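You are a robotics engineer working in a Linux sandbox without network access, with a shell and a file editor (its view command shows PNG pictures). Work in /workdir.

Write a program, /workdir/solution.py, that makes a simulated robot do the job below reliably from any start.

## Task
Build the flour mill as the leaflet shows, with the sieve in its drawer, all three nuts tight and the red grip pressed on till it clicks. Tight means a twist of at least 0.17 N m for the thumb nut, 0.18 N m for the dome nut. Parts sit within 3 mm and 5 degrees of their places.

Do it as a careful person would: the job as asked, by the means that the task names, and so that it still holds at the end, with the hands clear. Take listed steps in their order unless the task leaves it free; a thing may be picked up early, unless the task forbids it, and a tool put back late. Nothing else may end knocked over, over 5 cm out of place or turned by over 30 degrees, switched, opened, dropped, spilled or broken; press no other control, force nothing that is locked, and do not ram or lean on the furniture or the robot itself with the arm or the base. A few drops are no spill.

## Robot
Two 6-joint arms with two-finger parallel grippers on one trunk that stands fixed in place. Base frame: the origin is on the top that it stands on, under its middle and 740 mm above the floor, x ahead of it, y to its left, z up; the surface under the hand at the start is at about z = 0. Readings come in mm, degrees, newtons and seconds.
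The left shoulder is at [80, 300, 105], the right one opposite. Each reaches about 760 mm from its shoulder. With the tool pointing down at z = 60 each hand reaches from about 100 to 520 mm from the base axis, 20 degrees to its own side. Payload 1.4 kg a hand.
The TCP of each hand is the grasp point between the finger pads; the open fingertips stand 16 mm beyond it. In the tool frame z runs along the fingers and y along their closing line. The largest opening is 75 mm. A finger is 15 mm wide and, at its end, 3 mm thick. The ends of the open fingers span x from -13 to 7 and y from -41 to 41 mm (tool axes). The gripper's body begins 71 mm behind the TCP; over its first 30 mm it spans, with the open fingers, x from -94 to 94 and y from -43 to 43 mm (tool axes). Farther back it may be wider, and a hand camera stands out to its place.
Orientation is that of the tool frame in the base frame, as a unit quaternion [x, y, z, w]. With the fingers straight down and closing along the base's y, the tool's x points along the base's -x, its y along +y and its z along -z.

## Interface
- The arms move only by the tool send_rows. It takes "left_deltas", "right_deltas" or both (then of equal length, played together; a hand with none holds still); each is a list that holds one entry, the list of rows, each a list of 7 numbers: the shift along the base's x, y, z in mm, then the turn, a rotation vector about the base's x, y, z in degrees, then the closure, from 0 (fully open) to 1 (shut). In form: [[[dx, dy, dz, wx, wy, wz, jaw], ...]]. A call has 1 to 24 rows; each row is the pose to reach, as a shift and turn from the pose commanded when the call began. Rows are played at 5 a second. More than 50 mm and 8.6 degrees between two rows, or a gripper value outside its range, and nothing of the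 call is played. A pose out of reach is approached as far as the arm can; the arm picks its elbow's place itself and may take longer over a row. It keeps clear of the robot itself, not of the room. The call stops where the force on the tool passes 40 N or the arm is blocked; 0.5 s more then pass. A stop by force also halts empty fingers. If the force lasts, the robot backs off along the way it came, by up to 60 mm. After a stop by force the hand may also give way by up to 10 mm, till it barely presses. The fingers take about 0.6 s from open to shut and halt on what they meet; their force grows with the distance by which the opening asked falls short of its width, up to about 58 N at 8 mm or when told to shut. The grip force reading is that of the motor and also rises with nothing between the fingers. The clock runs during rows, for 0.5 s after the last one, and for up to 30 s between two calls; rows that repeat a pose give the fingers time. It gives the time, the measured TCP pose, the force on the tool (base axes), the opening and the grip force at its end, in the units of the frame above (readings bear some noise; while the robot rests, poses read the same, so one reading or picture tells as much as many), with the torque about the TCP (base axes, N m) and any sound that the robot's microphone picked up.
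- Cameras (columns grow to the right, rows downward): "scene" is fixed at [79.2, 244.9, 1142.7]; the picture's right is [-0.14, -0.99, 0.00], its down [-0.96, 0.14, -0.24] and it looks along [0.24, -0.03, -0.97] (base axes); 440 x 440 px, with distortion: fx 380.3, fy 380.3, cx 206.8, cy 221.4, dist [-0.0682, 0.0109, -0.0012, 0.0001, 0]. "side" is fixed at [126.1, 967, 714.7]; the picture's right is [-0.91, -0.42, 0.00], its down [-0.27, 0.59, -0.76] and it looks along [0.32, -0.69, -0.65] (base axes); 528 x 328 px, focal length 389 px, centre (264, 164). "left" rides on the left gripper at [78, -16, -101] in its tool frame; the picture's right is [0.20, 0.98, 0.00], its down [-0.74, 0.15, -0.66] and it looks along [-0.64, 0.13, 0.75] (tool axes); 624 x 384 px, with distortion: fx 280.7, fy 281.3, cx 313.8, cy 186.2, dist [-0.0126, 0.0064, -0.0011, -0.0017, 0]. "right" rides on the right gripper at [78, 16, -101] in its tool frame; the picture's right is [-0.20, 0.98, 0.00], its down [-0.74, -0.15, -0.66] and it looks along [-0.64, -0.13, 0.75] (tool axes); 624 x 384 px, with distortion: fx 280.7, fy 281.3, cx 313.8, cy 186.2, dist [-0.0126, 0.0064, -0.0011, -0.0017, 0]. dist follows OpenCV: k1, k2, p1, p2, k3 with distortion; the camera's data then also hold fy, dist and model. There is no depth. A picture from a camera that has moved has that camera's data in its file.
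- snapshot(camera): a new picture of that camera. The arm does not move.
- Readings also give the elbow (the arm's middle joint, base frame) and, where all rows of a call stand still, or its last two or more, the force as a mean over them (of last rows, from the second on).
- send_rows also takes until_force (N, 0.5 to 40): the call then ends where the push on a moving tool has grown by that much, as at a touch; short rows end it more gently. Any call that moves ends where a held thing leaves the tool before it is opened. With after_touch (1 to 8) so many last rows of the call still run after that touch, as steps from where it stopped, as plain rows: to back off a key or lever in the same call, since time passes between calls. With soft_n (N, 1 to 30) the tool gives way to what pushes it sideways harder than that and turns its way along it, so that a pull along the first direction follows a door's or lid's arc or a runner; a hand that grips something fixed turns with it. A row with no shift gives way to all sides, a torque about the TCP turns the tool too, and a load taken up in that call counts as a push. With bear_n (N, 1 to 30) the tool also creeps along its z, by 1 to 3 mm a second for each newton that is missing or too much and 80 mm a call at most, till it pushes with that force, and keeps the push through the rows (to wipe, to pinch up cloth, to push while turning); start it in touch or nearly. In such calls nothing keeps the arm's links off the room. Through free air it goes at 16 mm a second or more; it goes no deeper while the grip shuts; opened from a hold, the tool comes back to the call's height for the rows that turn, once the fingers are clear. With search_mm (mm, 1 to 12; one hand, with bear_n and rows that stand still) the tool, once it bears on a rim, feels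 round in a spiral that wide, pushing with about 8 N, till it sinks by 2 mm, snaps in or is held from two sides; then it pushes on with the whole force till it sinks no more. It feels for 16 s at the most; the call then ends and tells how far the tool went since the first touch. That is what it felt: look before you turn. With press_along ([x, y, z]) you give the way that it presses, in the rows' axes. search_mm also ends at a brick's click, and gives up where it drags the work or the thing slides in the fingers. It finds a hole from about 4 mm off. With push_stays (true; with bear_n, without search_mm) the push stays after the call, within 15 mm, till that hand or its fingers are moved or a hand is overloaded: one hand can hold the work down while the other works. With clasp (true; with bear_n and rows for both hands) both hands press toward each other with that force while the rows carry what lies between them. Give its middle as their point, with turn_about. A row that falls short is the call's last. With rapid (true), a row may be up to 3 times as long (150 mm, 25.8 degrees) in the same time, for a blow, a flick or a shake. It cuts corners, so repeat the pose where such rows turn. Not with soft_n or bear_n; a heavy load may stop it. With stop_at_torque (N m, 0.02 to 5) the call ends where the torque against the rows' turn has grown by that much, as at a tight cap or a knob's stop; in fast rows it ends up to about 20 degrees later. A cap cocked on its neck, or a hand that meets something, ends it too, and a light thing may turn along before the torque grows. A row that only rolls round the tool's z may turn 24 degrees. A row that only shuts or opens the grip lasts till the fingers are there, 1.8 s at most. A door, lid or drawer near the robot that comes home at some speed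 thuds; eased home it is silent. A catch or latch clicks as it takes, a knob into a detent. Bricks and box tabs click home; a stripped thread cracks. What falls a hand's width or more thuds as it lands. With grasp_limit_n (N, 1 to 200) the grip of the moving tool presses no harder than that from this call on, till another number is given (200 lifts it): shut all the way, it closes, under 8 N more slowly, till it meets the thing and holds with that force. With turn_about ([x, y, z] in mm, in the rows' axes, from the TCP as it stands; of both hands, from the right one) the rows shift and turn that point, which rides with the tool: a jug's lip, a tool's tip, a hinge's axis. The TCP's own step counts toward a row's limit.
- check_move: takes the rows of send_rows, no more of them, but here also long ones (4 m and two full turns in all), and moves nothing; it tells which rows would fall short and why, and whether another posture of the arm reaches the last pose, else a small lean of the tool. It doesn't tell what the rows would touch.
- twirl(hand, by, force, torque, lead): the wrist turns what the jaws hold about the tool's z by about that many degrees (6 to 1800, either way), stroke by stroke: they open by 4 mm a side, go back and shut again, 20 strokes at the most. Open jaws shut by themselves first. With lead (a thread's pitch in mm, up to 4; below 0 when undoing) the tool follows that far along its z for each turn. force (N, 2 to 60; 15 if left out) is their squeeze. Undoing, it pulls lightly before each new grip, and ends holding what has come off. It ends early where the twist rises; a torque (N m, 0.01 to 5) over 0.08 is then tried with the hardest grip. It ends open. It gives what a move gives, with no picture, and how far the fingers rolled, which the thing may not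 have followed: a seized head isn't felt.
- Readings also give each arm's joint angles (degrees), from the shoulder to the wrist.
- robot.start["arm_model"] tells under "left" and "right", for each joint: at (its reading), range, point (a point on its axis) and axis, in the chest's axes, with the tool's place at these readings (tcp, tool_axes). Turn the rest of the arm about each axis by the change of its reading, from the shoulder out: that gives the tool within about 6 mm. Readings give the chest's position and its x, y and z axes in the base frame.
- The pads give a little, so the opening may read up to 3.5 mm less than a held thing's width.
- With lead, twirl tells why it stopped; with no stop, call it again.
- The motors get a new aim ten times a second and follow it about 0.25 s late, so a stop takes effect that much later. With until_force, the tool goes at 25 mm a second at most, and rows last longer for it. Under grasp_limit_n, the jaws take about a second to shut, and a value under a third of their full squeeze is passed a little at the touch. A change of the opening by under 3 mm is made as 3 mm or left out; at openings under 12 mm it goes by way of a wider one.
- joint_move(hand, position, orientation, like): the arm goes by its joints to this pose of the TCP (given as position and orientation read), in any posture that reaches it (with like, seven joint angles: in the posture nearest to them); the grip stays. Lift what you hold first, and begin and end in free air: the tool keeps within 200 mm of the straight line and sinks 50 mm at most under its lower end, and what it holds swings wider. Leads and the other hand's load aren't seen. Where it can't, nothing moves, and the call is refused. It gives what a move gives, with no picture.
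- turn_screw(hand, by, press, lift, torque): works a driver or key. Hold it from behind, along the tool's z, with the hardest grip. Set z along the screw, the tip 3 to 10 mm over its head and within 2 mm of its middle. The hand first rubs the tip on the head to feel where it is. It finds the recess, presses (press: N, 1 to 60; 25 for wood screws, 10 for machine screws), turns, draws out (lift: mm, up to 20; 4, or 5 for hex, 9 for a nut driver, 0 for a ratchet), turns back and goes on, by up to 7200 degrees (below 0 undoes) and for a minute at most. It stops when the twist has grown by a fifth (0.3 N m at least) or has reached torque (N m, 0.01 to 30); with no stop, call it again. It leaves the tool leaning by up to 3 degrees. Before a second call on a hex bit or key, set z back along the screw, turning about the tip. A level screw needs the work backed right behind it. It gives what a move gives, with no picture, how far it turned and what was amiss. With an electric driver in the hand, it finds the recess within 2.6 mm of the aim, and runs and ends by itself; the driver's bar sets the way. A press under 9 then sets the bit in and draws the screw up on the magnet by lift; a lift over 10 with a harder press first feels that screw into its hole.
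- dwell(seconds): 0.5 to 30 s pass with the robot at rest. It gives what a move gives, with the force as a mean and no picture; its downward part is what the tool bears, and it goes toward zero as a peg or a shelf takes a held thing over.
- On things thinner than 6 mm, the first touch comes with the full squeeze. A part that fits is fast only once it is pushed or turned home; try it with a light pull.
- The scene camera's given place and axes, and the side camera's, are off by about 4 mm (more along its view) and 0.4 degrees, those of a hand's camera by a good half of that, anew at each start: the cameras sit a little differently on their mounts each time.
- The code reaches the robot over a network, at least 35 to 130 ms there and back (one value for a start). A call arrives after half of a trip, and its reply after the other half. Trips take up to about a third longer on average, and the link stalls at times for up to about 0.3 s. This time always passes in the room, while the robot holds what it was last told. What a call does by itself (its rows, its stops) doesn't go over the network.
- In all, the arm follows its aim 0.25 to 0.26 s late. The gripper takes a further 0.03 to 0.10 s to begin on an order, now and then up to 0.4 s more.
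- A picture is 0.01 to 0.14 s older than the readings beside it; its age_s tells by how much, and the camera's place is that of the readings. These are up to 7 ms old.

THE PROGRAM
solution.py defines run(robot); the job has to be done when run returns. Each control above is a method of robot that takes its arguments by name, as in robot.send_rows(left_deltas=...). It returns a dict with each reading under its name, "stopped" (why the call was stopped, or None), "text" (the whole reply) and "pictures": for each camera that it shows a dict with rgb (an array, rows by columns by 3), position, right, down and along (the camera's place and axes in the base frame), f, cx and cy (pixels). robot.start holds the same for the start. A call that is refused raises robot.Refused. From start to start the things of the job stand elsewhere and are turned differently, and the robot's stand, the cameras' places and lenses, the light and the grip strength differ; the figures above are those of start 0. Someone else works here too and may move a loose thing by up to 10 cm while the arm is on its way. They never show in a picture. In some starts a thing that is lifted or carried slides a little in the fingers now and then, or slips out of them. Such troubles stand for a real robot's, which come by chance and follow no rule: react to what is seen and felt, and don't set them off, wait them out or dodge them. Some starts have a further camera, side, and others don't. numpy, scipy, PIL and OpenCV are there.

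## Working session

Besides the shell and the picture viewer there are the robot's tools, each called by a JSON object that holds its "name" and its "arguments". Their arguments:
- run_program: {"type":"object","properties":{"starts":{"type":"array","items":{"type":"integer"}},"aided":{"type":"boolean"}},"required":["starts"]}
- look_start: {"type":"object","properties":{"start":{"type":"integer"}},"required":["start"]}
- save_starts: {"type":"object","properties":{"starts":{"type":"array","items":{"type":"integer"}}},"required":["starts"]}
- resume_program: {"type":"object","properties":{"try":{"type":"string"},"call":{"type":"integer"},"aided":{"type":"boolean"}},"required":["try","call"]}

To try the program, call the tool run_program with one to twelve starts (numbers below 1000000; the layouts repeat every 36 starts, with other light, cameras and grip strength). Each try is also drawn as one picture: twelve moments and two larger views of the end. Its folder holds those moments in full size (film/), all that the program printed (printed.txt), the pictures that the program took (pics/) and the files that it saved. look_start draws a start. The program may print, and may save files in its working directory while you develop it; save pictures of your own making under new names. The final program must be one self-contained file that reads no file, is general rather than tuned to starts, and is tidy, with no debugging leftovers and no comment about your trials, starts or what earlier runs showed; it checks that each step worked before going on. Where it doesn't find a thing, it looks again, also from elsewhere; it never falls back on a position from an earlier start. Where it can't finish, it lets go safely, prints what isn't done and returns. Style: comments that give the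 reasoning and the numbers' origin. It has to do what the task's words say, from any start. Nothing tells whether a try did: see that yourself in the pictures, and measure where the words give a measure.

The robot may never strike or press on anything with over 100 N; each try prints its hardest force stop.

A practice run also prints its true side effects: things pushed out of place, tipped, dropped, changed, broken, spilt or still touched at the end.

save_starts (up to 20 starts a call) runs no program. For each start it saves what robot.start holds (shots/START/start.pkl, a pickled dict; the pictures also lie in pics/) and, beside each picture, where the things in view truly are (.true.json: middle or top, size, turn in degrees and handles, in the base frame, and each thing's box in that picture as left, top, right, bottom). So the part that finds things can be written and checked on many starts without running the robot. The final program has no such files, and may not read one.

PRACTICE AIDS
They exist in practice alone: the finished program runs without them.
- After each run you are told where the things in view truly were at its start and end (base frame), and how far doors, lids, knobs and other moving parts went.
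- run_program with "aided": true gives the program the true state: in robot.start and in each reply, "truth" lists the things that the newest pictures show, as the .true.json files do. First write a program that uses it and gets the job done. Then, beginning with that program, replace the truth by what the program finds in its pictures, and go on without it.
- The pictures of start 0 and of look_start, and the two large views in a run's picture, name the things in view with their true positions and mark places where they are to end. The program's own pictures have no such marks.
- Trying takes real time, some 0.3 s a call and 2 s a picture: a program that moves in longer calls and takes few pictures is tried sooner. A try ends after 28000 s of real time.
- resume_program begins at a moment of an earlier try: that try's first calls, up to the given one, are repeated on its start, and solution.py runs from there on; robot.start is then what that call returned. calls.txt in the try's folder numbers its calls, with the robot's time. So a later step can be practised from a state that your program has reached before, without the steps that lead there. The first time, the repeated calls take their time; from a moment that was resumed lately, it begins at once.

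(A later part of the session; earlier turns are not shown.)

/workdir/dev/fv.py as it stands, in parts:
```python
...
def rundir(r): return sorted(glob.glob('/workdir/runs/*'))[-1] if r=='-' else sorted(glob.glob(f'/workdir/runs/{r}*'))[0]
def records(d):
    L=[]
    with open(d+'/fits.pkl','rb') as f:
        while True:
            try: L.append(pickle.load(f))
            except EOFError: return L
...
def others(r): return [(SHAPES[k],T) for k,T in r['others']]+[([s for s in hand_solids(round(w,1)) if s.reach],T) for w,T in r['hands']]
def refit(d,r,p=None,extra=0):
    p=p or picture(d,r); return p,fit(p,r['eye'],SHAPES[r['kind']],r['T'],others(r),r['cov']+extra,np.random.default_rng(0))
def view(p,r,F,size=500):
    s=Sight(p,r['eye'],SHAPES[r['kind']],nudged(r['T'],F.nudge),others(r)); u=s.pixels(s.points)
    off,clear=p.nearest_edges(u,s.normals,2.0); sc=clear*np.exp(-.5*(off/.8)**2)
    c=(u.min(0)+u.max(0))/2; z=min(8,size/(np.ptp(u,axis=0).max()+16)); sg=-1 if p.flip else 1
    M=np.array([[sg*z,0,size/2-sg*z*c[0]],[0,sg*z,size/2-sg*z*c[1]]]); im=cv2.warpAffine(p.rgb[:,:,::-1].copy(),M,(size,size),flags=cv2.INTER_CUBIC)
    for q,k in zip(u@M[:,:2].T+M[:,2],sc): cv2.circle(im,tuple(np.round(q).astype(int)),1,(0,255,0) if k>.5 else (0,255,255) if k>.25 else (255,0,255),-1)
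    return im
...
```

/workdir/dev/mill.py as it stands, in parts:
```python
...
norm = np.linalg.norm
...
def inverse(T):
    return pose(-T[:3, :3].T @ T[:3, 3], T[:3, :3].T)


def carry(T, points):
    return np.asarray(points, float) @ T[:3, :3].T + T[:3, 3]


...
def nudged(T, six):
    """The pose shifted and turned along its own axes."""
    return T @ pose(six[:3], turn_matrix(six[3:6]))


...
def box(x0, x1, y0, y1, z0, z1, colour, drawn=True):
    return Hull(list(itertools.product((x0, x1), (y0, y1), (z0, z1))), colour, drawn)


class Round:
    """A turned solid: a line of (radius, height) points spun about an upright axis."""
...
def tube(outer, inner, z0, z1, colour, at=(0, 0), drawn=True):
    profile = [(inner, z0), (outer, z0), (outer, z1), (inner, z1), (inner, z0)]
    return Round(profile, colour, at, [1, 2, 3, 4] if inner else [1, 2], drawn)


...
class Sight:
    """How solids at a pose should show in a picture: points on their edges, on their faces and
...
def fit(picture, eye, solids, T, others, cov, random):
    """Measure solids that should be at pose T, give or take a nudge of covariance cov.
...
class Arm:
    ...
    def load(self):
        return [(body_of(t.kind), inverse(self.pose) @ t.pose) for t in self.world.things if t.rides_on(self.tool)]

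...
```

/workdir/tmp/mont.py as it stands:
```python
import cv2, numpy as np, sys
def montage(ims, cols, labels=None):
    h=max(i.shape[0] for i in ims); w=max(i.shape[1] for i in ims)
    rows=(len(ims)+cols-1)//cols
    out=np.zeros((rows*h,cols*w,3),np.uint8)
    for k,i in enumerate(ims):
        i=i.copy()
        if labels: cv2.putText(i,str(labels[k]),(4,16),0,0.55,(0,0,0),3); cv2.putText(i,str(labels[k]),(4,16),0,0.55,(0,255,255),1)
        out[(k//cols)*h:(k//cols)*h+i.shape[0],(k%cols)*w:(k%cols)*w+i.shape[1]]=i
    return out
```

```bash
cd /workdir; sed -n 1,75p src/p20_models.py; sed -n 26,120p dev/h.py
```

```text
# ----------------------------------------------------------------------------
# The kit and the hand. All sizes were measured by fitting these solids to
# close pictures of the parts. A part's origin is the middle of its foot.
# ----------------------------------------------------------------------------

ROD_X, ROD_TOP = 56.0, 170.0  # the case's two rods stand on its x axis; the drawer opens to -y
FLOOR, DECK, BEARING_TOP = 10.5, 74.0, 81.8  # heights of the case's floor, top plate and bearing
SHAFT_LENGTH, COLLAR = 135.0, 18.0  # the shaft's collar begins this far above its foot
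CRANK_PIN_X, CRANK_PIN_TOP = 85.0, 24.0  # from the crank's hub
RACK_FLOOR, RACKED = 5.0, (("shaft", 56.0), ("pillar", -56.0), ("pillar", 0.0))  # along the rack's y
LEAFLET = [(x, y, z) for x, z in ((0, 0), (148.5, 257)) for y in (-210, 210)]  # A3, leaning back by 30 degrees


def pin(radius, z0, z1, x=0.0):
    return Round([(0, z0), (radius, z0), (radius, z1 - 1), (radius - 1, z1), (0, z1)], "steel", (x, 0), [3])


def circle(radius, z, x=0.0):
    return Round([(radius, z), (radius + 0.01, z)], "", (x, 0), [0])


def tray(x, y, wall, z0, z1, colour):
    return [box(-x, wall - x, -y, y, z0, z1, colour, False), box(x - wall, x, -y, y, z0, z1, colour, False),
            box(-x, x, -y, wall - y, z0, z1, colour, False), box(-x, x, y - wall, y, z0, z1, colour, False)]


def rectangle(x0, x1, y0, y1, z, trim=0.0):
    """The four sides of a level rectangle, each shortened at both ends."""
    corners = [(x0 + trim, y0, z), (x1 - trim, y0, z), (x0 + trim, y1, z), (x1 - trim, y1, z),
               (x0, y0 + trim, z), (x0, y1 - trim, z), (x1, y0 + trim, z), (x1, y1 - trim, z)]
    return Wire(corners, [(0, 1), (2, 3), (4, 5), (6, 7)])


SHAPES = {
    "leaflet": [Hull(LEAFLET + [(150, -210, 0), (150, 210, 0)], "paper", False),
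                Wire(LEAFLET, [(0, 1), (2, 3), (0, 2), (1, 3)])],
    "case": [
        box(-75, 75, -75, 75, 0, FLOOR, "black"), box(-68, 68, -68, 68, 62, DECK, "brown"),
        box(-62, -51.5, -62, 62, FLOOR, 62, "brown"), box(51.5, 62, -62, 62, FLOOR, 62, "brown"),
        box(-52, 52, 52, 62, FLOOR, 62, "brown", False), tube(34.7, 30.2, DECK, 81.3, "green"),
        Round([(10, DECK), (10, BEARING_TOP), (5.2, BEARING_TOP), (5.2, DECK)], "brass", rims=[1, 2]),
        pin(3, DECK, ROD_TOP, ROD_X), pin(3, DECK, ROD_TOP, -ROD_X)],
    # The drawer's origin is the point that ends over the middle of the case.
    "drawer": [
        box(-60, 60, -72, -62, 0, 47.7, "brown"), box(-50, -44.7, -62, 50, 0, 46, "wood", False),
        box(44.7, 50, -62, 50, 0, 46, "wood", False), box(-50, 50, 45, 50, 0, 46, "wood", False),
        box(-50, 50, -62, 50, 0, 4, "wood", False), box(-8, 8, -90, -83, 16, 32, "brass", False),
        Wire([(-50, -62, 46), (-50, 50, 46), (50, 50, 46), (50, -62, 46), (-50, -62, 0), (-50, 50, 0),
              (50, 50, 0), (50, -62, 0), (-44.7, -62, 46), (-44.7, 45, 46), (44.7, 45, 46), (44.7, -62, 46)],
             [(0, 1), (1, 2), (2, 3), (4, 5), (5, 6), (6, 7), (1, 5), (2, 6), (8, 9), (9, 10), (10, 11)])],
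    "sieve": [
        *tray(43.5, 52.5, 2, 0, 18.5, "steel"), box(-42, 42, -51, 51, 0, 2, "mesh", False),
        rectangle(-42.6, 42.6, -51.8, 51.8, 18.7, 4), rectangle(-43.5, 43.5, -52.5, 52.5, 0, 4),
        rectangle(-41.3, 41.3, -50.3, 50.3, 2.2, 4)],
    "rack": [box(-26, 26, -82, 82, 0, 21, "wood")],
    "shaft": [Round([(0, 0), (5, 0), (5, COLLAR), (9, COLLAR), (9, 22), (5.9, 22), (5.9, 103), (4, 103),
                     (4, 134), (3, SHAFT_LENGTH), (0, SHAFT_LENGTH)], "steel", rims=[4, 6, 9])],
    "cone": [Round([(6, 0), (17.9, 0), (17.9, 10.5), (10.9, 26), (6, 26), (6, 0)], "cream", rims=[1, 3, 4])],
    "ring": [Round([(20.3, 0), (29.8, 0), (29.8, 28), (23.9, 28), (20.3, 0)], "grey", rims=[0, 1, 2, 3])],
    "hopper": [Round([(30.3, 0), (33, 0), (33, 11.5), (43.8, 34), (43.8, 46), (40.5, 46), (40.5, 35), (23, 9),
                      (23, 6), (30.3, 6), (30.3, 0)], "green", rims=[1, 4, 5])],
    "pillar": [tube(8.7, 3.2, 0, 72, "black")],
    "bridge": [box(-68, 68, -15, 15, 0, 10, "green"), circle(8.5, 10.01), circle(3.4, 10.01, ROD_X),
               circle(3.4, 10.01, -ROD_X)],
    "thumb nut": [tube(12.1, 3.2, 0, 12, "brass")],
    "bush": [Round([(5.9, 0), (8.3, 0), (8.3, 9), (14, 9), (14, 18), (5.9, 18), (5.9, 0)], "white",
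                   rims=[1, 3, 4, 5])],
    "spacer": [tube(12.9, 4.1, 0, 9, "copper")],
    "crank": [tube(12, 4.0, 0, 10, "black"), box(10, 96, -7, 7, 0, 8, "black"),
              pin(4, 8, CRANK_PIN_TOP, CRANK_PIN_X)],
    "dome nut": [Round([(0, 0), (12.9, 0), (12.9, 14.3), (12.5, 16.8), (9.5, 20.3), (5, 22.5), (0, 23)], "mirror",
                       rims=[1, 3])],
    "grip": [Round([(0, 0), (11.3, 0), (10.6, 9), (15.8, 24.5), (15.8, 30), (10, 37), (0, 37)], "red",
                   rims=[1, 5])],
}
def overlay(w,pic,eye,res,z=2):
    im=cv2.resize(pic.rgb[:,:,::-1],None,fx=z,fy=z,interpolation=cv2.INTER_CUBIC)
    for t,ok in res.items():
        if ok is None: continue
        s=Sight(pic,eye,t.solids,t.pose,w.hiders(t))
        for u in s.pixels(s.points): cv2.circle(im,tuple(np.round((u+.5)*z-.5).astype(int)),0 if ok else 1,(255,255,0) if ok else (255,0,255),-1)
    return im[::-1,::-1].copy()
class Tap:
    """wraps robot: numbers and logs calls"""
    def __init__(s,robot): s.robot=robot; s.start=robot.start; s.Refused=robot.Refused; s.last=robot.start
    def __getattr__(s,name):
        def f(**k):
            N[0]+=1; t0=time.time()
            try: r=getattr(s.robot,name)(**k)
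            except s.Refused as e: log(N[0],name,'REFUSED',e); raise
            if 'truth' in r: s.truth=r['truth']
            if name=='snapshot':
                c=k['camera']; os.makedirs('raw',exist_ok=True); pickle.dump({a:b for a,b in r['pictures'][c].items() if a!='rgb'},open(f'raw/{N[0]:04d}_{c}.pkl','wb')); cv2.imwrite(f'raw/{N[0]:04d}_{c}.png',r['pictures'][c]['rgb'][:,:,::-1],[cv2.IMWRITE_PNG_COMPRESSION,1])
            if name=='send_rows':
                h=[x for x in k if x.endswith('_deltas')][0]; rows=k[h][0]; h=h[:-7]
                odd=[l for l in r['text'].split('\n') if not l.startswith(('left_','right_','time','chest','left joints','right joints','truth'))]
                log(N[0],f"t={r['time']:.1f} r{time.time()-t0:.1f}",h[0],len(rows),'d',np.array(rows[-1][:6]),'j%.2f'%rows[-1][6],{a:b for a,b in k.items() if not a.endswith('_deltas')} or '','got',np.array(r[h+'_position'])-s.last[h+'_position'],turn_vector(read_pose(r,h)[:3,:3]@read_pose(s.last,h)[:3,:3].T),'z',r[h+'_position'][2],'w',r[h+'_gripper_width'],r[h+'_grasp_force'],'F',np.array(r.get(h+'_mean force',r[h+'_wrist_force'])),'M',r[h+'_ft_torque'],odd or '',r['stopped'] or '')
            elif name!='snapshot': log(N[0],name,{a:b for a,b in k.items() if not a.endswith('_deltas')},[l for l in r['text'].split('\n') if not l.startswith(('left_','right_','time','chest','left joints','right joints','truth'))])
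            if 'time' in r: s.last=r
            return r
        return f
FITS=[]
def log_fit(self,picture,eye,thing,found,wide):
    link=self.belief.link(thing,eye)
    with open('fits.pkl','ab') as f: pickle.dump(dict(n=N[0],lens=(picture.focal,picture.centre,picture.dist),table=picture.table,eye=eye.pose,kind=thing.kind,T=thing.pose,cov=link@self.belief.cov@link.T,nudge=found.nudge,edge=found.edge,fill=found.fill,good=found.good,wide=wide,others=[(t.kind,t.pose) for t in self.things if t.known and t is not thing],hands=[(a.width,a.pose) for a in self.arms.values()]),f)
    FITS.append(f"{thing.kind}{' WIDE' if wide else ''}{'' if found.good else ' BAD'} n{found.count} e{found.edge:.2f} f{-1 if found.fill is None else found.fill:.2f} s{found.surprise:.0f} d{norm(found.nudge[:3]):.1f}")
World.log_fit=log_fit
_look=World.look; _snap=World.snapshot
def snap(self,arm=None): self.lastpic=_snap(self,arm); return self.lastpic
def look(self,arm,*wanted,**k):
    FITS.clear(); t=time.time(); res=_look(self,arm,*wanted,**k)
    log(N[0],'look',f'{time.time()-t:.1f}s',' | '.join(FITS))
    if SAVE[0]: os.makedirs('ov',exist_ok=True); cv2.imwrite(f'ov/{N[0]:04d}.jpg',overlay(self,self.lastpic,arm.eye.pose,self.seen),[1,88])
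    return res
SAVE=[True]
World.look=look; World.snapshot=snap
def checkpoint(obj,w,name):
    r,p=w.robot,getattr(w,'lastpic',None); w.robot=None; w.lastpic=None
    pickle.dump((N[0],obj),open(f'ck_{name}.pkl','wb')); w.robot=r; log('== checkpoint',name,'call',N[0],f'real {time.time()-T0:.0f}s',resource.getrusage(0).ru_maxrss//1024,'MB')
def restore(path,robot):
    watchdog(1500); N[0],w=pickle.load(open(path,'rb')); w.robot=Tap(robot)
    for t in w.things: t.solids=SHAPES[t.kind]
    return w.robot,w

def versus(w,*kinds):
    """estimate against truth for things in the newest pictures"""
    for t in getattr(w.robot,'truth',[]):
        k,T=tpose(t)
        if k in kinds:
            th=min(w.all(k),key=lambda x:norm(x.place-T[:3,3])); log('   truth',k,t['centre'],t['foot_top_z'],'yaw',t['yaw'],'tilt',t.get('tilt'),'| est',th.place,'yaw %.1f lean %.1f'%(yaw_of(th.pose),lean_of(th.pose)))
World.note=lambda self,*a: log('  *',*a)

def refind(w,t):
    """dev: take the thing's place from the truth"""
    w.robot.snapshot(camera='scene'); L=[tpose(x) for x in w.robot.truth]; others=[o for o in w.all(t.kind) if o is not t]
    L=[T for k,T in L if k==t.kind and all(norm(o.place-T[:3,3])>10 for o in others)]
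    t.put(None,L[0],lying(t.kind,2,2)); t.known=True; log('refound',t.kind,t.place)
def fetch(w,a,t,g):
    for i in range(2):
        c,spin=plan_pick(Space(a,[t]),t.kind,t.pose,g)
        try: return pick(a,t,g,spin)
        except Trouble as e: log('TROUBLE',e); a.move(lifted(a.pose,60)); refind(w,t)
    raise Trouble('fetch')
def sync(w,robot):
    for s,a in w.arms.items():
        a.note(read_pose(robot.start,s)); a.aim=a.read; a.width=a.opening=robot.start[s+'_gripper_width']
def tr(w,name,near=None):
    L=[t for t in w.robot.truth if t['name']==name]
    return min(L,key=lambda t:-t['centre'][2]) if L else None
```

View /workdir/tmp/m.png

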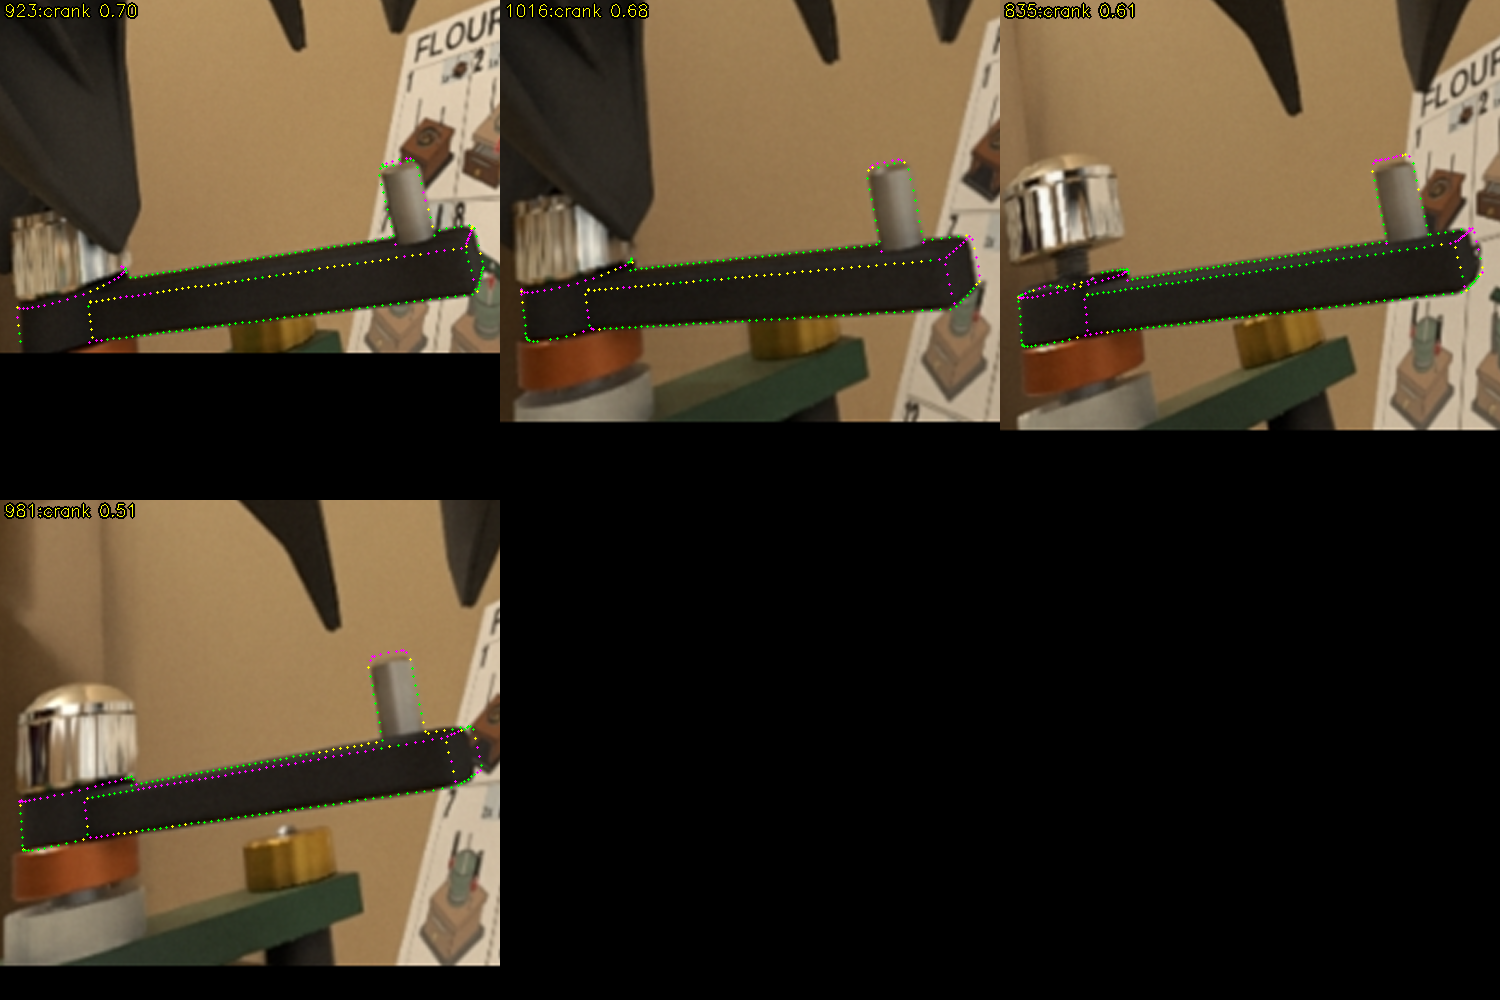

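```bash
cd /workdir; ls -lt dev/*.py | head -50; head -3 dev/*.py | grep -E '^==>|"""' | paste - - | cut -c1-170 | head -50
```

```text
-rw-r--r-- 1 agent agent 151224 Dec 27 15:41 dev/mill.py
-rw-r--r-- 1 agent agent   3119 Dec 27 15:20 dev/drop.py
-rw-r--r-- 1 agent agent   6784 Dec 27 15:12 dev/fake.py
-rw-r--r-- 1 agent agent   6611 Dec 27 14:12 dev/h.py
-rw-r--r-- 1 agent agent    896 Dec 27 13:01 dev/hard.py
-rw-r--r-- 1 agent agent    396 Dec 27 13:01 dev/dbg.py
-rw-r--r-- 1 agent agent   1492 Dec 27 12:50 dev/ck.py
-rw-r--r-- 1 agent agent   1062 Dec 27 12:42 dev/null.py
-rw-r--r-- 1 agent agent    885 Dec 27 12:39 dev/x_self.py
-rw-r--r-- 1 agent agent   1263 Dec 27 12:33 dev/short.py
-rw-r--r-- 1 agent agent   1049 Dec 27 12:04 dev/picks.py
-rw-r--r-- 1 agent agent    501 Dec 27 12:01 dev/upto.py
-rw-r--r-- 1 agent agent   1421 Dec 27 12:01 dev/draw.py
-rw-r--r-- 1 agent agent   2175 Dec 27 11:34 dev/go.py
-rw-r--r-- 1 agent agent   4192 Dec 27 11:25 dev/det.py
-rw-r--r-- 1 agent agent   2789 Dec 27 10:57 dev/prop.py
-rw-r--r-- 1 agent agent    995 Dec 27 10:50 dev/wv.py
-rw-r--r-- 1 agent agent   1775 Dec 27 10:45 dev/cal.py
-rw-r--r-- 1 agent agent    211 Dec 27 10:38 dev/ed.py
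-rw-r--r-- 1 agent agent   1080 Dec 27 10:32 dev/gather.py
-rw-r--r-- 1 agent agent   2117 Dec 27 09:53 dev/fv.py
-rw-r--r-- 1 agent agent   1903 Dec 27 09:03 dev/t2.py
-rw-r--r-- 1 agent agent    774 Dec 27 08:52 dev/mo.py
-rw-r--r-- 1 agent agent   1198 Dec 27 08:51 dev/x1.py
-rw-r--r-- 1 agent agent    857 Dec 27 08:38 dev/t1.py
-rw-r--r-- 1 agent agent   1646 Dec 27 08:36 dev/col0.py
-rw-r--r-- 1 agent agent    313 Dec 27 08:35 dev/build.py
-rw-r--r-- 1 agent agent   4530 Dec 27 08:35 dev/shape.py
-rw-r--r-- 1 agent agent  11100 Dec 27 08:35 dev/p10_old.py
-rw-r--r-- 1 agent agent    897 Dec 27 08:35 dev/kin0.py
-rw-r--r-- 1 agent agent   4947 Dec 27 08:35 dev/k.py
-rw-r--r-- 1 agent agent   3110 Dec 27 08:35 dev/fing.py
-rw-r--r-- 1 agent agent   1659 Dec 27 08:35 dev/err3.py
-rw-r--r-- 1 agent agent   1527 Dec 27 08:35 dev/err2.py
-rw-r--r-- 1 agent agent    368 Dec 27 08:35 dev/err.py
-rw-r--r-- 1 agent agent   3915 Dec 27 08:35 dev/ba1.py
-rw-r--r-- 1 agent agent   2721 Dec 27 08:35 dev/ba0.py
==> dev/ba0.py <==	==> dev/ba1.py <==
==> dev/build.py <==	"""concatenate src/p*.py -> dev/mill.py (library for dev) ; with 'final' also -> solution.py"""
==> dev/cal.py <==	"""truth-initialised calibration of the survey data -> tmp/cal/N.pkl (poses) and tone samples"""
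==> dev/ck.py <==	"""load a checkpoint's world"""
==> dev/col0.py <==	==> dev/dbg.py <==
"""dbg.py layout : fake run till it fails, pickles the world to tmp/dbg.pkl"""	==> dev/det.py <==
"""offline detector test on runs/*/survey.pkl"""	==> dev/draw.py <==
==> dev/drop.py <==	"""dev: drop parts on purpose and practise finding and righting them"""
==> dev/ed.py <==	==> dev/err.py <==
==> dev/err2.py <==	==> dev/err3.py <==
==> dev/fake.py <==	"""offline kinematic dry run: a perfect robot, nothing is seen"""
==> dev/fing.py <==	==> dev/fv.py <==
"""fv.py run n:kind ... -> refit offline, crop views with per-point scores in tmp/m.png"""	==> dev/gather.py <==
==> dev/go.py <==	"""dev runner: the real steps, with logs and checkpoints"""
==> dev/h.py <==	"""dev harness: logging, overlays, truth, checkpoints"""
==> dev/hard.py <==	"""hard.py kind : why can't it be picked in tmp/dbg.pkl"""
==> dev/k.py <==	"""exploration helpers"""
==> dev/kin0.py <==	==> dev/mill.py <==
"""Builds the flour mill of the leaflet."""	==> dev/mo.py <==
"""mo.py run cols scale n1 n2 ... -> tmp/m.png montage of overlays (ov/) ; prefix r for raw pics"""	==> dev/null.py <==
"""real vs displaced fits"""	==> dev/p10_old.py <==
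==> dev/picks.py <==	==> dev/prop.py <==
==> dev/shape.py <==	"""parametric shapes for offline measuring"""
==> dev/short.py <==	==> dev/t1.py <==
"""replay run 006 through the estimator"""	==> dev/t2.py <==
"""replay 006/007, then the mean outward offset of silhouette edges for each kind (mm)"""	==> dev/upto.py <==
==> dev/wv.py <==	"""truth-calibrated (world, views) -> tmp/cal/wv_N.pkl"""
==> dev/x1.py <==	==> dev/x_self.py <==
```

```bash
cd /workdir; sed -n 60,258p src/p40_vision.py
```

```text
        u = x * g + 2 * p1 * x * y + p2 * (r2 + 2 * x * x)
        v = y * g + p1 * (r2 + 2 * y * y) + 2 * p2 * x * y
        return np.stack([u, v], -1) * self.focal + self.centre

    def rays(self, pixels):
        """Directions, in the camera's frame, in which these pixels look."""
        K = np.array([[self.focal[0], 0, self.centre[0]], [0, self.focal[1], self.centre[1]], [0, 0, 1]])
        flat = cv2.undistortPoints(np.asarray(pixels, float).reshape(-1, 1, 2), K, self.dist)[:, 0]
        return unit(np.c_[flat, np.ones(len(flat))])

    def inside(self, pixels, margin=1):
        return ((pixels >= margin) & (pixels <= self.size - 1 - margin)).all(-1)

    @functools.lru_cache(maxsize=24)  # a map takes 1 to 2 MB, so only the latest are kept
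    def grain(self, blur):
        if not blur:
            return edge_grain(self.tone, 0.04)  # the table's wood has slopes up to 0.03
        # Blurring spreads a thin edge out; the factor restores its height.
        return cv2.GaussianBlur(self.grain(0), (0, 0), blur) * math.hypot(1, blur / 1.3)

    @functools.lru_cache(maxsize=64)
    def likeness(self, colour, blur):
        """At each pixel, from 0 to 1, how much it looks like this material."""
        if blur:
            return cv2.GaussianBlur(self.likeness(colour, 0), (0, 0), blur)
        if colour in ("mirror", "steel"):  # it has no colour of its own, but it glitters
            return norm(self.grain(0), axis=2) * self.likeness("glint", 0)
        mean, spread = np.array(TONES[colour], np.float32)
        off = (self.tone - self.table - mean) / spread
        return 1 / (1 + np.square(np.einsum("ijk,ijk->ij", off, off) / 6))

    def nearest_edges(self, pixels, normals, reach):
        """How far along each normal the best edge lies, and how clear it is (0 to 1)."""
        steps = np.arange(-reach - 1, reach + 1.01, 0.5)
        line = pixels[:, None] + normals[:, None] * steps[:, None]
        along = (normals @ [[0, 1], [-1, 0]])[:, None]
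        # The logarithm would shift a blurred edge toward its dark side, so here it is made linear.
        light = sum(sample(self.light, line + along * k) for k in (-1, 0, 1))
        tone = light / light.mean(1, keepdims=True) @ TONE_MIX
        slope, steps = norm(tone[:, 4:] - tone[:, :-4], axis=2) / 2, steps[2:-2]
        peak = np.zeros(slope.shape, bool)
        peak[:, 1:-1] = (slope[:, 1:-1] >= slope[:, 2:]) & (slope[:, 1:-1] > slope[:, :-2])
        liking = np.minimum(slope, 0.25) * np.exp(-0.5 * (steps / (0.6 * reach)) ** 2)
        i, j = np.arange(len(pixels)), (peak * liking).argmax(1).clip(1, len(steps) - 2)
        a, b, c = slope[i, j - 1], slope[i, j], slope[i, j + 1]
        offset = steps[j] + 0.25 * (a - c) / np.minimum(a - 2 * b + c, -1e-6)
        return offset * peak[i, j], peak[i, j] * b * b / (b * b + 0.06 ** 2)


class Sight:
    """How solids at a pose should show in a picture: points on their edges, on their faces and
    just outside them, all in the solids' own frame. `others` are (solids, pose) that may hide them."""

    def __init__(self, picture, eye, solids, T, others):
        self.picture, self.view = picture, inverse(eye) @ T
        self.eye = inverse(self.view)[:3, 3]
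        self.bodies = [(solids, np.eye(4))] + [(s, inverse(T) @ other) for s, other in others]
        drawn = [s for s in solids if s.drawn]
        self.pixel = norm(self.eye - drawn[0].middle) / picture.focal[0]  # mm a pixel
        edges = [s.edges(self.eye, min(6.0, 2.5 * self.pixel)) for s in drawn]
        points, tangents = (np.vstack(e) for e in zip(*edges))
        keep = (carry(self.view, points)[:, 2] > 20) & picture.inside(self.pixels(points), 3)
        if keep.any():
            keep[keep] = self.unhidden(points[keep])
        self.points, pixels = points[keep], self.pixels(points[keep])
        self.normals = unit(self.pixels(self.points + 0.1 * tangents[keep]) - pixels) @ [[0, 1], [-1, 0]]
        self.faces = None

    def unhidden(self, points):
        """Points that are in the open, and not so near a hiding thing's rim as to be mixed up with it."""
        rays = points - self.eye
        far = norm(rays, axis=1)
        free = cast(self.bodies, self.eye, unit(rays))[0] > far - 1.0
        for aside in np.vstack([self.view[:2, :3], -self.view[:2, :3]]) * 2.0 * self.pixel:
            free[free] = cast(self.bodies[1:], self.eye, unit(rays[free] + aside))[0] > far[free] - 6.0
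        return free

    def contrasts(self):
        """1 for edge points with different materials on their two sides, less for creases in one."""
        pixels = self.pixels(self.points)
        sides = [cast(self.bodies, self.eye, self.picture.rays(pixels + k * self.normals) @ self.view[:3, :3])[2]
                 for k in (-1.5, 1.5)]
        return np.where((sides[0] == sides[1]) & (sides[0] != ""), 0.3, 1.0)

    def pixels(self, points, nudge=None):
        return self.picture.project(carry(self.view if nudge is None else nudged(self.view, nudge), points))

    def slopes(self, points):
        """How the points' pixels move as the solids are nudged: points by 2 by 6."""
        moves = np.zeros((7, len(points), 3))
        moves[1:4], moves[4:] = np.eye(3)[:, None], np.cross(np.radians(np.eye(3))[:, None], points)
        pixels = self.pixels(points + moves / 100)
        return np.moveaxis(pixels[1:] - pixels[0], 0, 2) * 100

    def paint(self):
        """For each material, points that should show it and points close by that should not."""
        if self.faces is None:
            pixels = self.pixels(self.points)
            step = max(1.0, math.sqrt(np.prod(np.ptp(pixels, axis=0) + 1)) / 18)
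            u, v = (np.arange(a - 3 * step, b + 3 * step, step) for a, b in zip(pixels.min(0), pixels.max(0)))
            grid = np.stack(np.meshgrid(u, v), -1).reshape(-1, 2)
            rays = self.picture.rays(grid) @ self.view[:3, :3]
            depth, owner, colour = cast(self.bodies, self.eye, rays)
            own, seen = owner == 0, self.picture.inside(grid)
            self.faces = []
            for name in sorted(set(colour[own & seen]) & set(TONES)):
                on = own & seen & (colour == name)
                near = cv2.dilate(on.reshape(len(v), -1).astype(np.uint8), np.ones((5, 5))).ravel() > 0
                off = near & seen & (colour != name) & (depth > np.median(depth[on]) - 40)
                points = self.eye + rays * np.where(on, depth, np.median(depth[on]))[:, None]
                self.faces.append((name, points[on], points[off], on.sum() / (own & seen).sum()))
        return self.faces

    def scores(self, place, blur):
        """Edge and colour agreement of many trial poses; place(points) gives their pixels in each."""
        some = slice(None, None, len(self.points) // 120 + 1)
        nx, ny = self.normals[some].T
        grain = sample(self.picture.grain(blur), place(self.points[some]))
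        edge = (grain * np.c_[nx * nx - ny * ny, 2 * nx * ny]).sum(2).mean(1)
        fill = np.zeros(len(edge))
        for name, on, off, share in self.paint():
            likeness = self.picture.likeness(name, blur)
            fill += share * sample(likeness, place(on[::len(on) // 50 + 1])).mean(1)
            if len(off) > 5:
                fill -= share * sample(likeness, place(off[::len(off) // 40 + 1])).mean(1)
        return edge, fill

    def modes(self, cov):
        """The covariance as nudges of one sigma each, sorted by how many pixels they move the outline."""
        values, vectors = np.linalg.eigh(cov)
        root = vectors * np.sqrt(np.maximum(values, 1e-12))
        moves = self.slopes(self.points[::len(self.points) // 30 + 1]).reshape(-1, 6) @ root
        _, sizes, mix = np.linalg.svd(moves / math.sqrt(len(moves) / 2), full_matrices=False)
        return root @ mix.T, sizes

    def search(self, cov, random):
        """The nudge, within some three sigma, that agrees best with the picture: trials are strewn
        widely on a blurred picture, then ever closer round the best ones on sharper ones."""
        modes, sizes = self.modes(cov)
        if sizes[0] < 0.8:
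            return np.zeros(6)
        blur = 4.0 if sizes[0] > 16 else 2.0 if sizes[0] > 4 else 1.0
        count = int(np.clip(12 * np.prod(np.maximum(1, sizes / blur)), 200, 4000))
        trials = random.normal(size=(count, 6)) * 1.4 * (sizes > 0.3)
        trials[0] = 0
        for spread in (2.0 * blur, 1.2 * blur, 0.6 * blur, 0.6, None):
            edge, fill = self.scores(lambda p: self.pixels(p) + np.moveaxis(self.slopes(p) @ modes @ trials.T, 2, 0),
                                     blur)
            best = trials[np.argsort(0.006 * np.square(trials).sum(1) - edge - fill)[:12]]
            if spread is None:
                return modes @ best[0]
            blur = max(1.0, blur / 2)
            width = np.minimum(0.7, spread / np.maximum(sizes, 1e-6)) * (sizes > 0.3)
            trials = np.vstack([best, np.repeat(best, 20, axis=0) + random.normal(size=(240, 6)) * width])


Fit = collections.namedtuple("Fit", "nudge weight pull edge fill count surprise score good")


def fit(picture, eye, solids, T, others, cov, random):
    """Measure solids that should be at pose T, give or take a nudge of covariance cov.
    Returns None if they can't be in view."""
    sight = Sight(picture, eye, solids, T, others)
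    if len(sight.points) < 12:
        return None
    nudge = sight.search(cov, random)
    if nudge.any():
        sight = Sight(picture, eye, solids, nudged(T, nudge), others)
        if len(sight.points) < 12:
            return None
    first = nudge
    slopes = (sight.slopes(sight.points) * sight.normals[..., None]).sum(1)
    for reach in (3.0, 2.5, 2.0, 2.0):
        offset, clear = picture.nearest_edges(sight.pixels(sight.points, nudge - first), sight.normals, reach)
        # Edges are found to 0.4 pixels, but neighbours err together, so each counts as for 0.7.
        weights = clear / (1 + np.square(offset / (0.3 * reach))) / 0.7 ** 2
        weight = slopes.T @ (slopes * weights[:, None])
        pull = slopes.T @ (weights * offset) + weight @ nudge
        nudge = cov @ np.linalg.solve(np.eye(6) + weight @ cov, pull)
    fill = sight.scores(lambda p: sight.pixels(p, nudge - first)[None], 1.0)[1][0]
    share = sum(face[3] for face in sight.paint())
    edge = np.average(clear * np.exp(-0.5 * np.square(offset / 0.8)), weights=sight.contrasts())
    # However many edge points there are, the model's own errors leave a quarter of a pixel. And as its
    # size may be 0.3 mm off, the size of its image tells the distance only roughly.
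    middle = sight.points.mean(0)
    centre, far = adjoint(pose(middle)), np.r_[middle - sight.eye, 0, 0, 0]
    far *= 0.3 / norm(sight.points - middle, axis=1).mean()
    floor = centre @ (np.diag(np.square([0.25 * sight.pixel] * 3 + [0.1] * 3)) + np.outer(far, far)) @ centre.T
    if solids[0].colour == "paper":  # a folded card has no exact shape
        floor *= 25
    damping = np.linalg.inv(np.eye(6) + weight @ floor)
    fill = fill / share if share > 0.3 else None
    surprise = nudge @ np.linalg.solve(cov + floor, nudge)
    # In the hand's shadow a pale part takes on the table's colour, so many clear edges count alone.
    sure = edge > (0.4 if solids[0].colour in ("cream", "white") else 0.57) and len(sight.points) > 70
    least = 0.32 if solids[0].colour == "mirror" else 0.42  # a mirror's outline is faint in places
    good = bool(surprise < 36 and (sure or edge > least and (fill is None or fill > 0.12)))
    return Fit(nudge, damping @ weight, damping @ pull, edge, fill, len(sight.points), surprise,
               edge + 0.3 * (fill or 0), good)
```

```bash
cd /workdir; export PYTHONPATH=$PYTHONPATH:/workdir/tmp:/workdir/dev:/workdir/src OMP_NUM_THREADS=1
cat > tmp/cr.py <<'E'
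from fv import *
R=[]
for s in (19,21,22,23,24):
    d=rundir(f'049_start{s}'); L=[r for r in records(d) if r['kind']=='crank' and r['good'] and glob.glob(f"{d}/raw/{r['n']:04d}_[lr]*.png")]
    L=[r for r in L if norm(r['eye'][:3,3]-carry(r['T'],(42,0,0)))<190 and r['n']>60]
    last=None
    for r in L:
        v=inverse(r['T'])@r['eye']
        if last is None or norm(v[:3,3]-last)>25: R.append((d,r)); last=v[:3,3]
print(len(R)); pickle.dump(R,open('tmp/cr.pkl','wb'))
ims=[];names=[]
for d,r in R[::len(R)//9][:9]:
    p,F=refit(d,r); ims.append(view(p,r,F)); names.append(d[-2:]+' %d %.2f'%(r['n'],F.edge))
cv2.imwrite('/workdir/tmp/m.png',montage(ims,3,names))
E
python tmp/cr.py
```

```text
110
```

View /workdir/tmp/m.png

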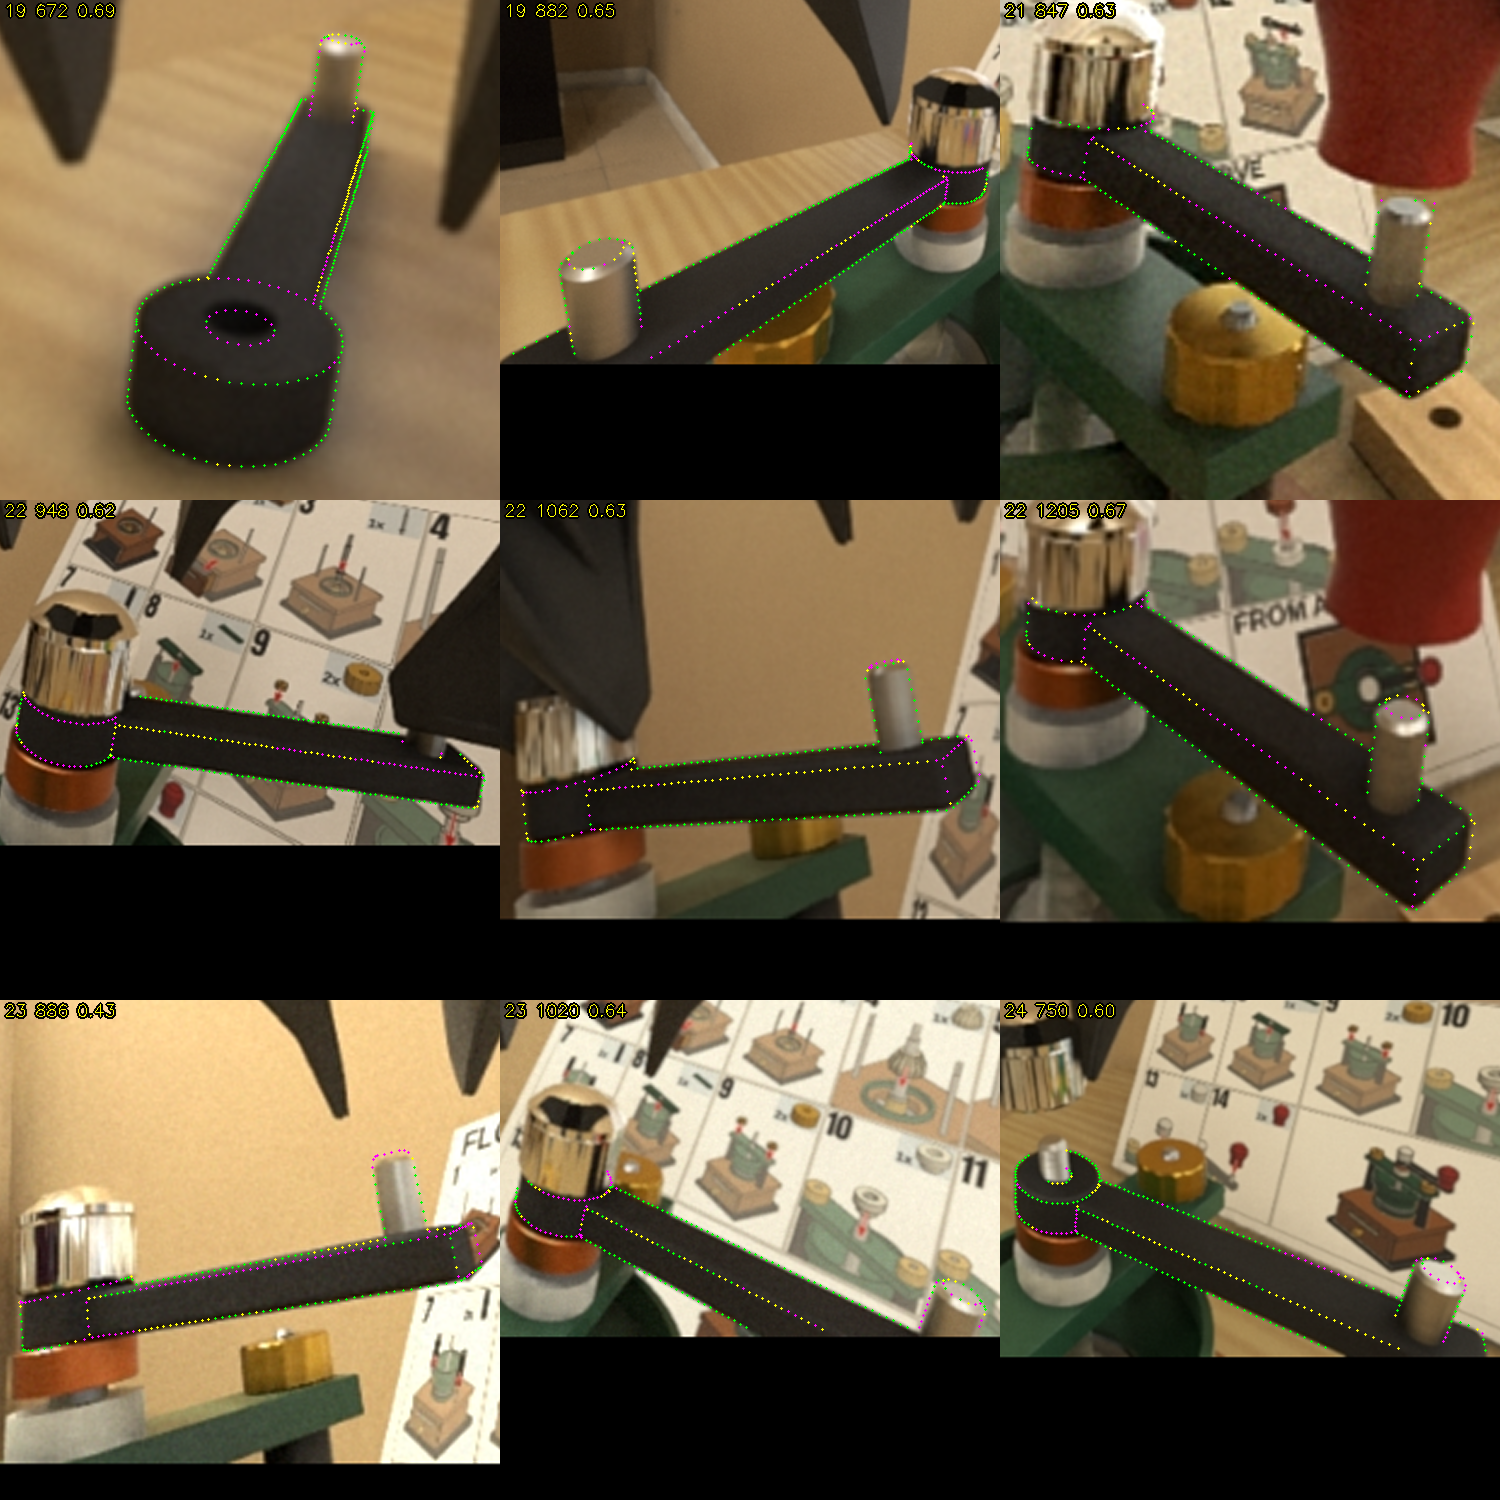

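```bash
cd /workdir; export PYTHONPATH=$PYTHONPATH:/workdir/tmp:/workdir/dev:/workdir/src OMP_NUM_THREADS=1
cat > tmp/cr2.py <<'E'
from fv import *
import mill
half=int(sys.argv[1])
R=pickle.load(open('tmp/cr.pkl','rb'))[half::4]
P=dict(hr=12,hh=10,hole=4,w=7,z0=0,z1=8,end=96,pr=4,top=24,ch=1)
def shape(p):
    return [tube(p['hr'],p['hole'],0,p['hh'],'black'),box(10,p['end'],-p['w'],p['w'],p['z0'],p['z1'],'black'),
            Round([(0,p['z1']),(p['pr'],p['z1']),(p['pr'],p['top']-p['ch']),(p['pr']-p['ch'],p['top']),(0,p['top'])],'steel',(85,0),[3])]
D=[]
for d,r in R:
    p,F=refit(d,r); p.keep=1; D.append([p,r['eye'],nudged(r['T'],F.nudge),[(s,T) for s,T in others(r) if norm(T[:3,3]-r['T'][:3,3])<200]])
Sight.search=lambda *a: np.zeros(6)
cov=np.diag(np.square([2,2,2,3,2,2.]))
def ev(P,upd=False):
    S=shape(P); e=[]
    for x in D:
        F=fit(x[0],x[1],S,x[2],x[3],cov,None)
        if F: 
            e.append(F.edge)
            if upd: x[2]=nudged(x[2],F.nudge)
    return np.mean(e)
t0=time.time(); ev(P,1); best=ev(P,1); print(len(D),best,time.time()-t0,flush=True)
for step in (0.7,0.4,0.25):
    for k in ('z1','top','w','hh','end','hr','pr','hole','z0','ch'):
        for sg in (1,-1):
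            moved=False
            while time.time()-t0<230:
                Q=dict(P); Q[k]+=sg*step; e=ev(Q)
                if e>best+3e-4: P=Q; ev(P,1); best=ev(P); moved=True
                else: break
            if moved: break
    print(step,round(best,3),{k:round(v,2) for k,v in P.items()},round(time.time()-t0),flush=True)
E
python tmp/cr2.py 0 > tmp/c0.txt & python tmp/cr2.py 2 > tmp/c1.txt; wait; cat tmp/c0.txt tmp/c1.txt
```

```text
28 0.6772362876482564 2.8582561016082764
0.7 0.699 {'hr': 12, 'hh': 11.4, 'hole': 4, 'w': 7, 'z0': 0, 'z1': 8, 'end': 95.3, 'pr': 4, 'top': 23.3, 'ch': 0.3} 49
0.4 0.702 {'hr': 12, 'hh': 11.4, 'hole': 4, 'w': 7, 'z0': 0.4, 'z1': 8, 'end': 95.3, 'pr': 4, 'top': 22.9, 'ch': 0.3} 82
0.25 0.71 {'hr': 12, 'hh': 11.4, 'hole': 4, 'w': 7, 'z0': 0.4, 'z1': 8.25, 'end': 95.55, 'pr': 4, 'top': 22.65, 'ch': 0.3} 119
27 0.6816588906695793 1.6817362308502197
0.7 0.694 {'hr': 12, 'hh': 10.7, 'hole': 3.3, 'w': 7, 'z0': 0, 'z1': 8, 'end': 95.3, 'pr': 4, 'top': 24, 'ch': 1} 36
0.4 0.716 {'hr': 12, 'hh': 10.7, 'hole': 3.3, 'w': 6.6, 'z0': 0, 'z1': 8.4, 'end': 95.3, 'pr': 4, 'top': 23.2, 'ch': 1} 74
0.25 0.723 {'hr': 12, 'hh': 10.7, 'hole': 3.3, 'w': 6.6, 'z0': 0, 'z1': 8.65, 'end': 95.55, 'pr': 4, 'top': 22.95, 'ch': 1} 106
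```

```bash
cd /workdir; cat dev/lg.sh; for s in 19 20 24; do echo "=== $s"; n=$(grep -n "TROUBLE the fingers met something" runs/049_start$s/log.txt | head -1 | cut -d: -f1); sed -n "$((n-7)),$((n))p" runs/049_start$s/log.txt | cut -c1-330; done
```

```text
#!/bin/bash
# lg.sh run-prefix from-regex lines [width] : part of a log (short form)
d=$(ls -d /workdir/runs/$1 | tail -1); python3 /workdir/dev/short.py $d/log.txt | grep -m1 -E -A${3:-40} "$2" | cut -c1-${4:-200}
=== 19
  * way dome nut 0.2 left 35 [np.float64(0.1)]
699 t=1151.8 r0.3 l 1 d [0. 0. 0. 0. 0. 0.] j0.45  got [ 0.2  0.4 -0.1] [ 0.1 -0.   0. ] z 243.2 w 40.9 0.0 F [ 0.3 -0.7  0.3] M [0.0, 0.01, 0.0]  
700 t=1157.9 r1.6 l 21 d [-277.6  -99.6 -154.5    3.4   -0.3  -41.6] j0.45  got [-277.3  -99.7 -154.2] [  3.5   0.  -41.4] z 89.0 w 40.9 0.2 F [ 0.1 -0.9  0.4] M [0.03, 0.02, 0.0]  
701 look 1.2s rack n179 e0.73 f0.45 s3 d1.8 | dome nut n106 e0.40 f-1.00 s1 d0.9
702 t=1160.7 r0.9 l 5 d [ -0.7  -0.4 -37.9  -0.1  -0.1   0.2] j0.45 {'until_force': 14} got [ -2.7   0.1 -36.8] [-0.1  0.1  0.1] z 52.2 w 40.9 0.1 F [ 0.3  2.  -0.4] M [-0.02, 0.0, -0.1]  
703 look 0.9s rack n184 e0.75 f0.47 s1 d0.8 | dome nut n119 e0.50 f-1.00 s2 d0.9
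704 t=1162.5 r0.6 l 3 d [ -0.4  -0.3 -18.8  -0.1   0.1   0.1] j0.45 {'until_force': 14} got [  0.1  -0.9 -13.1] [-0.1 -0.1  0. ] z 39.1 w 40.9 0.0 F [ 0.3  0.4 -0.5] M [0.08, 0.1, -0.08] ["left hand out of reach, approached as far as the arm can: row 2 (row 2: the arm would meet the robot's body; short by 4.0 mm and 0.0 degrees)
  * TROUBLE the fingers met something over the dome nut
=== 20
471 t=786.0 r2.6 l 24 d [-167.9  260.7   31.4    5.5   47.4  -98.8] j0.52  got [-167.6  260.7   33.6] [  5.4  47.6 -98.4] z 239.3 w 35.6 0.0 F [ 0.  -1.2 -0.9] M [0.02, 0.03, 0.02]  
472 t=786.7 r0.4 l 1 d [0. 0. 0. 0. 0. 0.] j0.52  got [0. 0. 0.] [0. 0. 0.] z 239.3 w 35.6 0.1 F [ 0.1 -0.6 -0.9] M [0.03, -0.01, -0.01]  
473 t=787.7 r0.3 r 1 d [0. 0. 0. 0. 0. 0.] j0.47  got [0.  0.1 0. ] [0. 0. 0.] z 238.2 w 40.0 0.2 F [-0.1  0.2 -0.2] M [-0.02, -0.05, -0.01]  
474 t=793.4 r1.5 r 24 d [245.3 579.7 -25.9  33.2 -13.1  84.4] j0.47  got [246.3 577.4 -24.1] [ 33.2 -13.2  84.4] z 214.1 w 40.0 0.0 F [-5.2 -3.1 -3.7] M [0.01, -0.05, -0.01]  
475 t=797.4 r1.1 r 17 d [-303.6  197.1 -123.5   -6.4   17.2   35.2] j0.47  got [-304.1  200.5 -120.3] [-6.  17.  35.4] z 93.8 w 40.0 0.0 F [2.1 4.3 1.5] M [-0.04, 0.03, -0.02]  
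476 look 1.1s thumb nut n101 e0.77 f0.60 s2 d5.0
477 t=799.1 r0.5 r 5 d [ -2.4   1.2 -36.9   0.1   0.1   0.2] j0.47 {'until_force': 14} got [ -1.   -1.7 -21.2] [-0.8  0.2  0.1] z 72.6 w 40.0 0.1 F [-0.6  1.2  0.9] M [-0.01, 0.03, 0.01] ["right hand out of reach, approached as far as the arm can: row 3 (row 3: the arm would meet the robot's body; short by 12.0 mm and 0.0 degree
  * TROUBLE the fingers met something over the thumb nut
=== 24
  * way ring 5.5 left 50 [np.float64(3.2)]
232 t=414.9 r1.0 l 1 d [0. 0. 0. 0. 0. 0.] j0.00  got [ 0.2  0.1 -0.4] [ 0.4  0.4 -0. ] z 219.9 w 75.1 0.0 F [-1.1  0.6 -1.8] M [-0.02, -0.01, -0.02]  
233 t=435.2 r4.5 l 21 d [-179.8   -8.5 -129.4   -1.2   -2.1    1. ] j0.00  got [-179.4   -7.4 -131. ] [-0.4 -2.   1.4] z 88.9 w 75.1 0.0 F [ 1.7 -0.7  0.5] M [0.06, 0.04, 0.0] ['the left upper arm leant on something, up to 13 N'] 
234 look 1.3s case n772 e0.67 f0.56 s1 d1.3 | drawer n146 e0.76 f0.52 s4 d0.8 | ring n235 e0.69 f0.37 s3 d0.7
235 t=438.0 r0.8 l 5 d [ -0.4  -1.  -36.8   0.   -0.   -0. ] j0.00 {'until_force': 14} got [  0.7  -2.  -34. ] [-0.7 -0.2  0. ] z 54.9 w 75.1 0.1 F [-0.4  0.7  1.3] M [0.03, 0.0, -0.01] ['the left upper arm leant on something, up to 13 N'] 
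236 look 1.4s case n503 e0.63 f0.64 s2 d0.6 | ring n370 e0.59 f0.27 s4 d1.1
237 t=439.7 r0.5 l 3 d [  0.4   0.2 -19.2  -0.    0.1   0.1] j0.00 {'until_force': 14} got [ -0.8   0.1 -10.3] [ 0.   0.1 -0.2] z 44.6 w 75.1 0.0 F [-0.7  0.7  0.4] M [0.08, 0.01, -0.03] ["left hand out of reach, approached as far as the arm can: row 2 (row 2: the arm would meet the robot's body; short by 8.0 mm and 0.0 degrees)
  * TROUBLE the fingers met something over the ring
```

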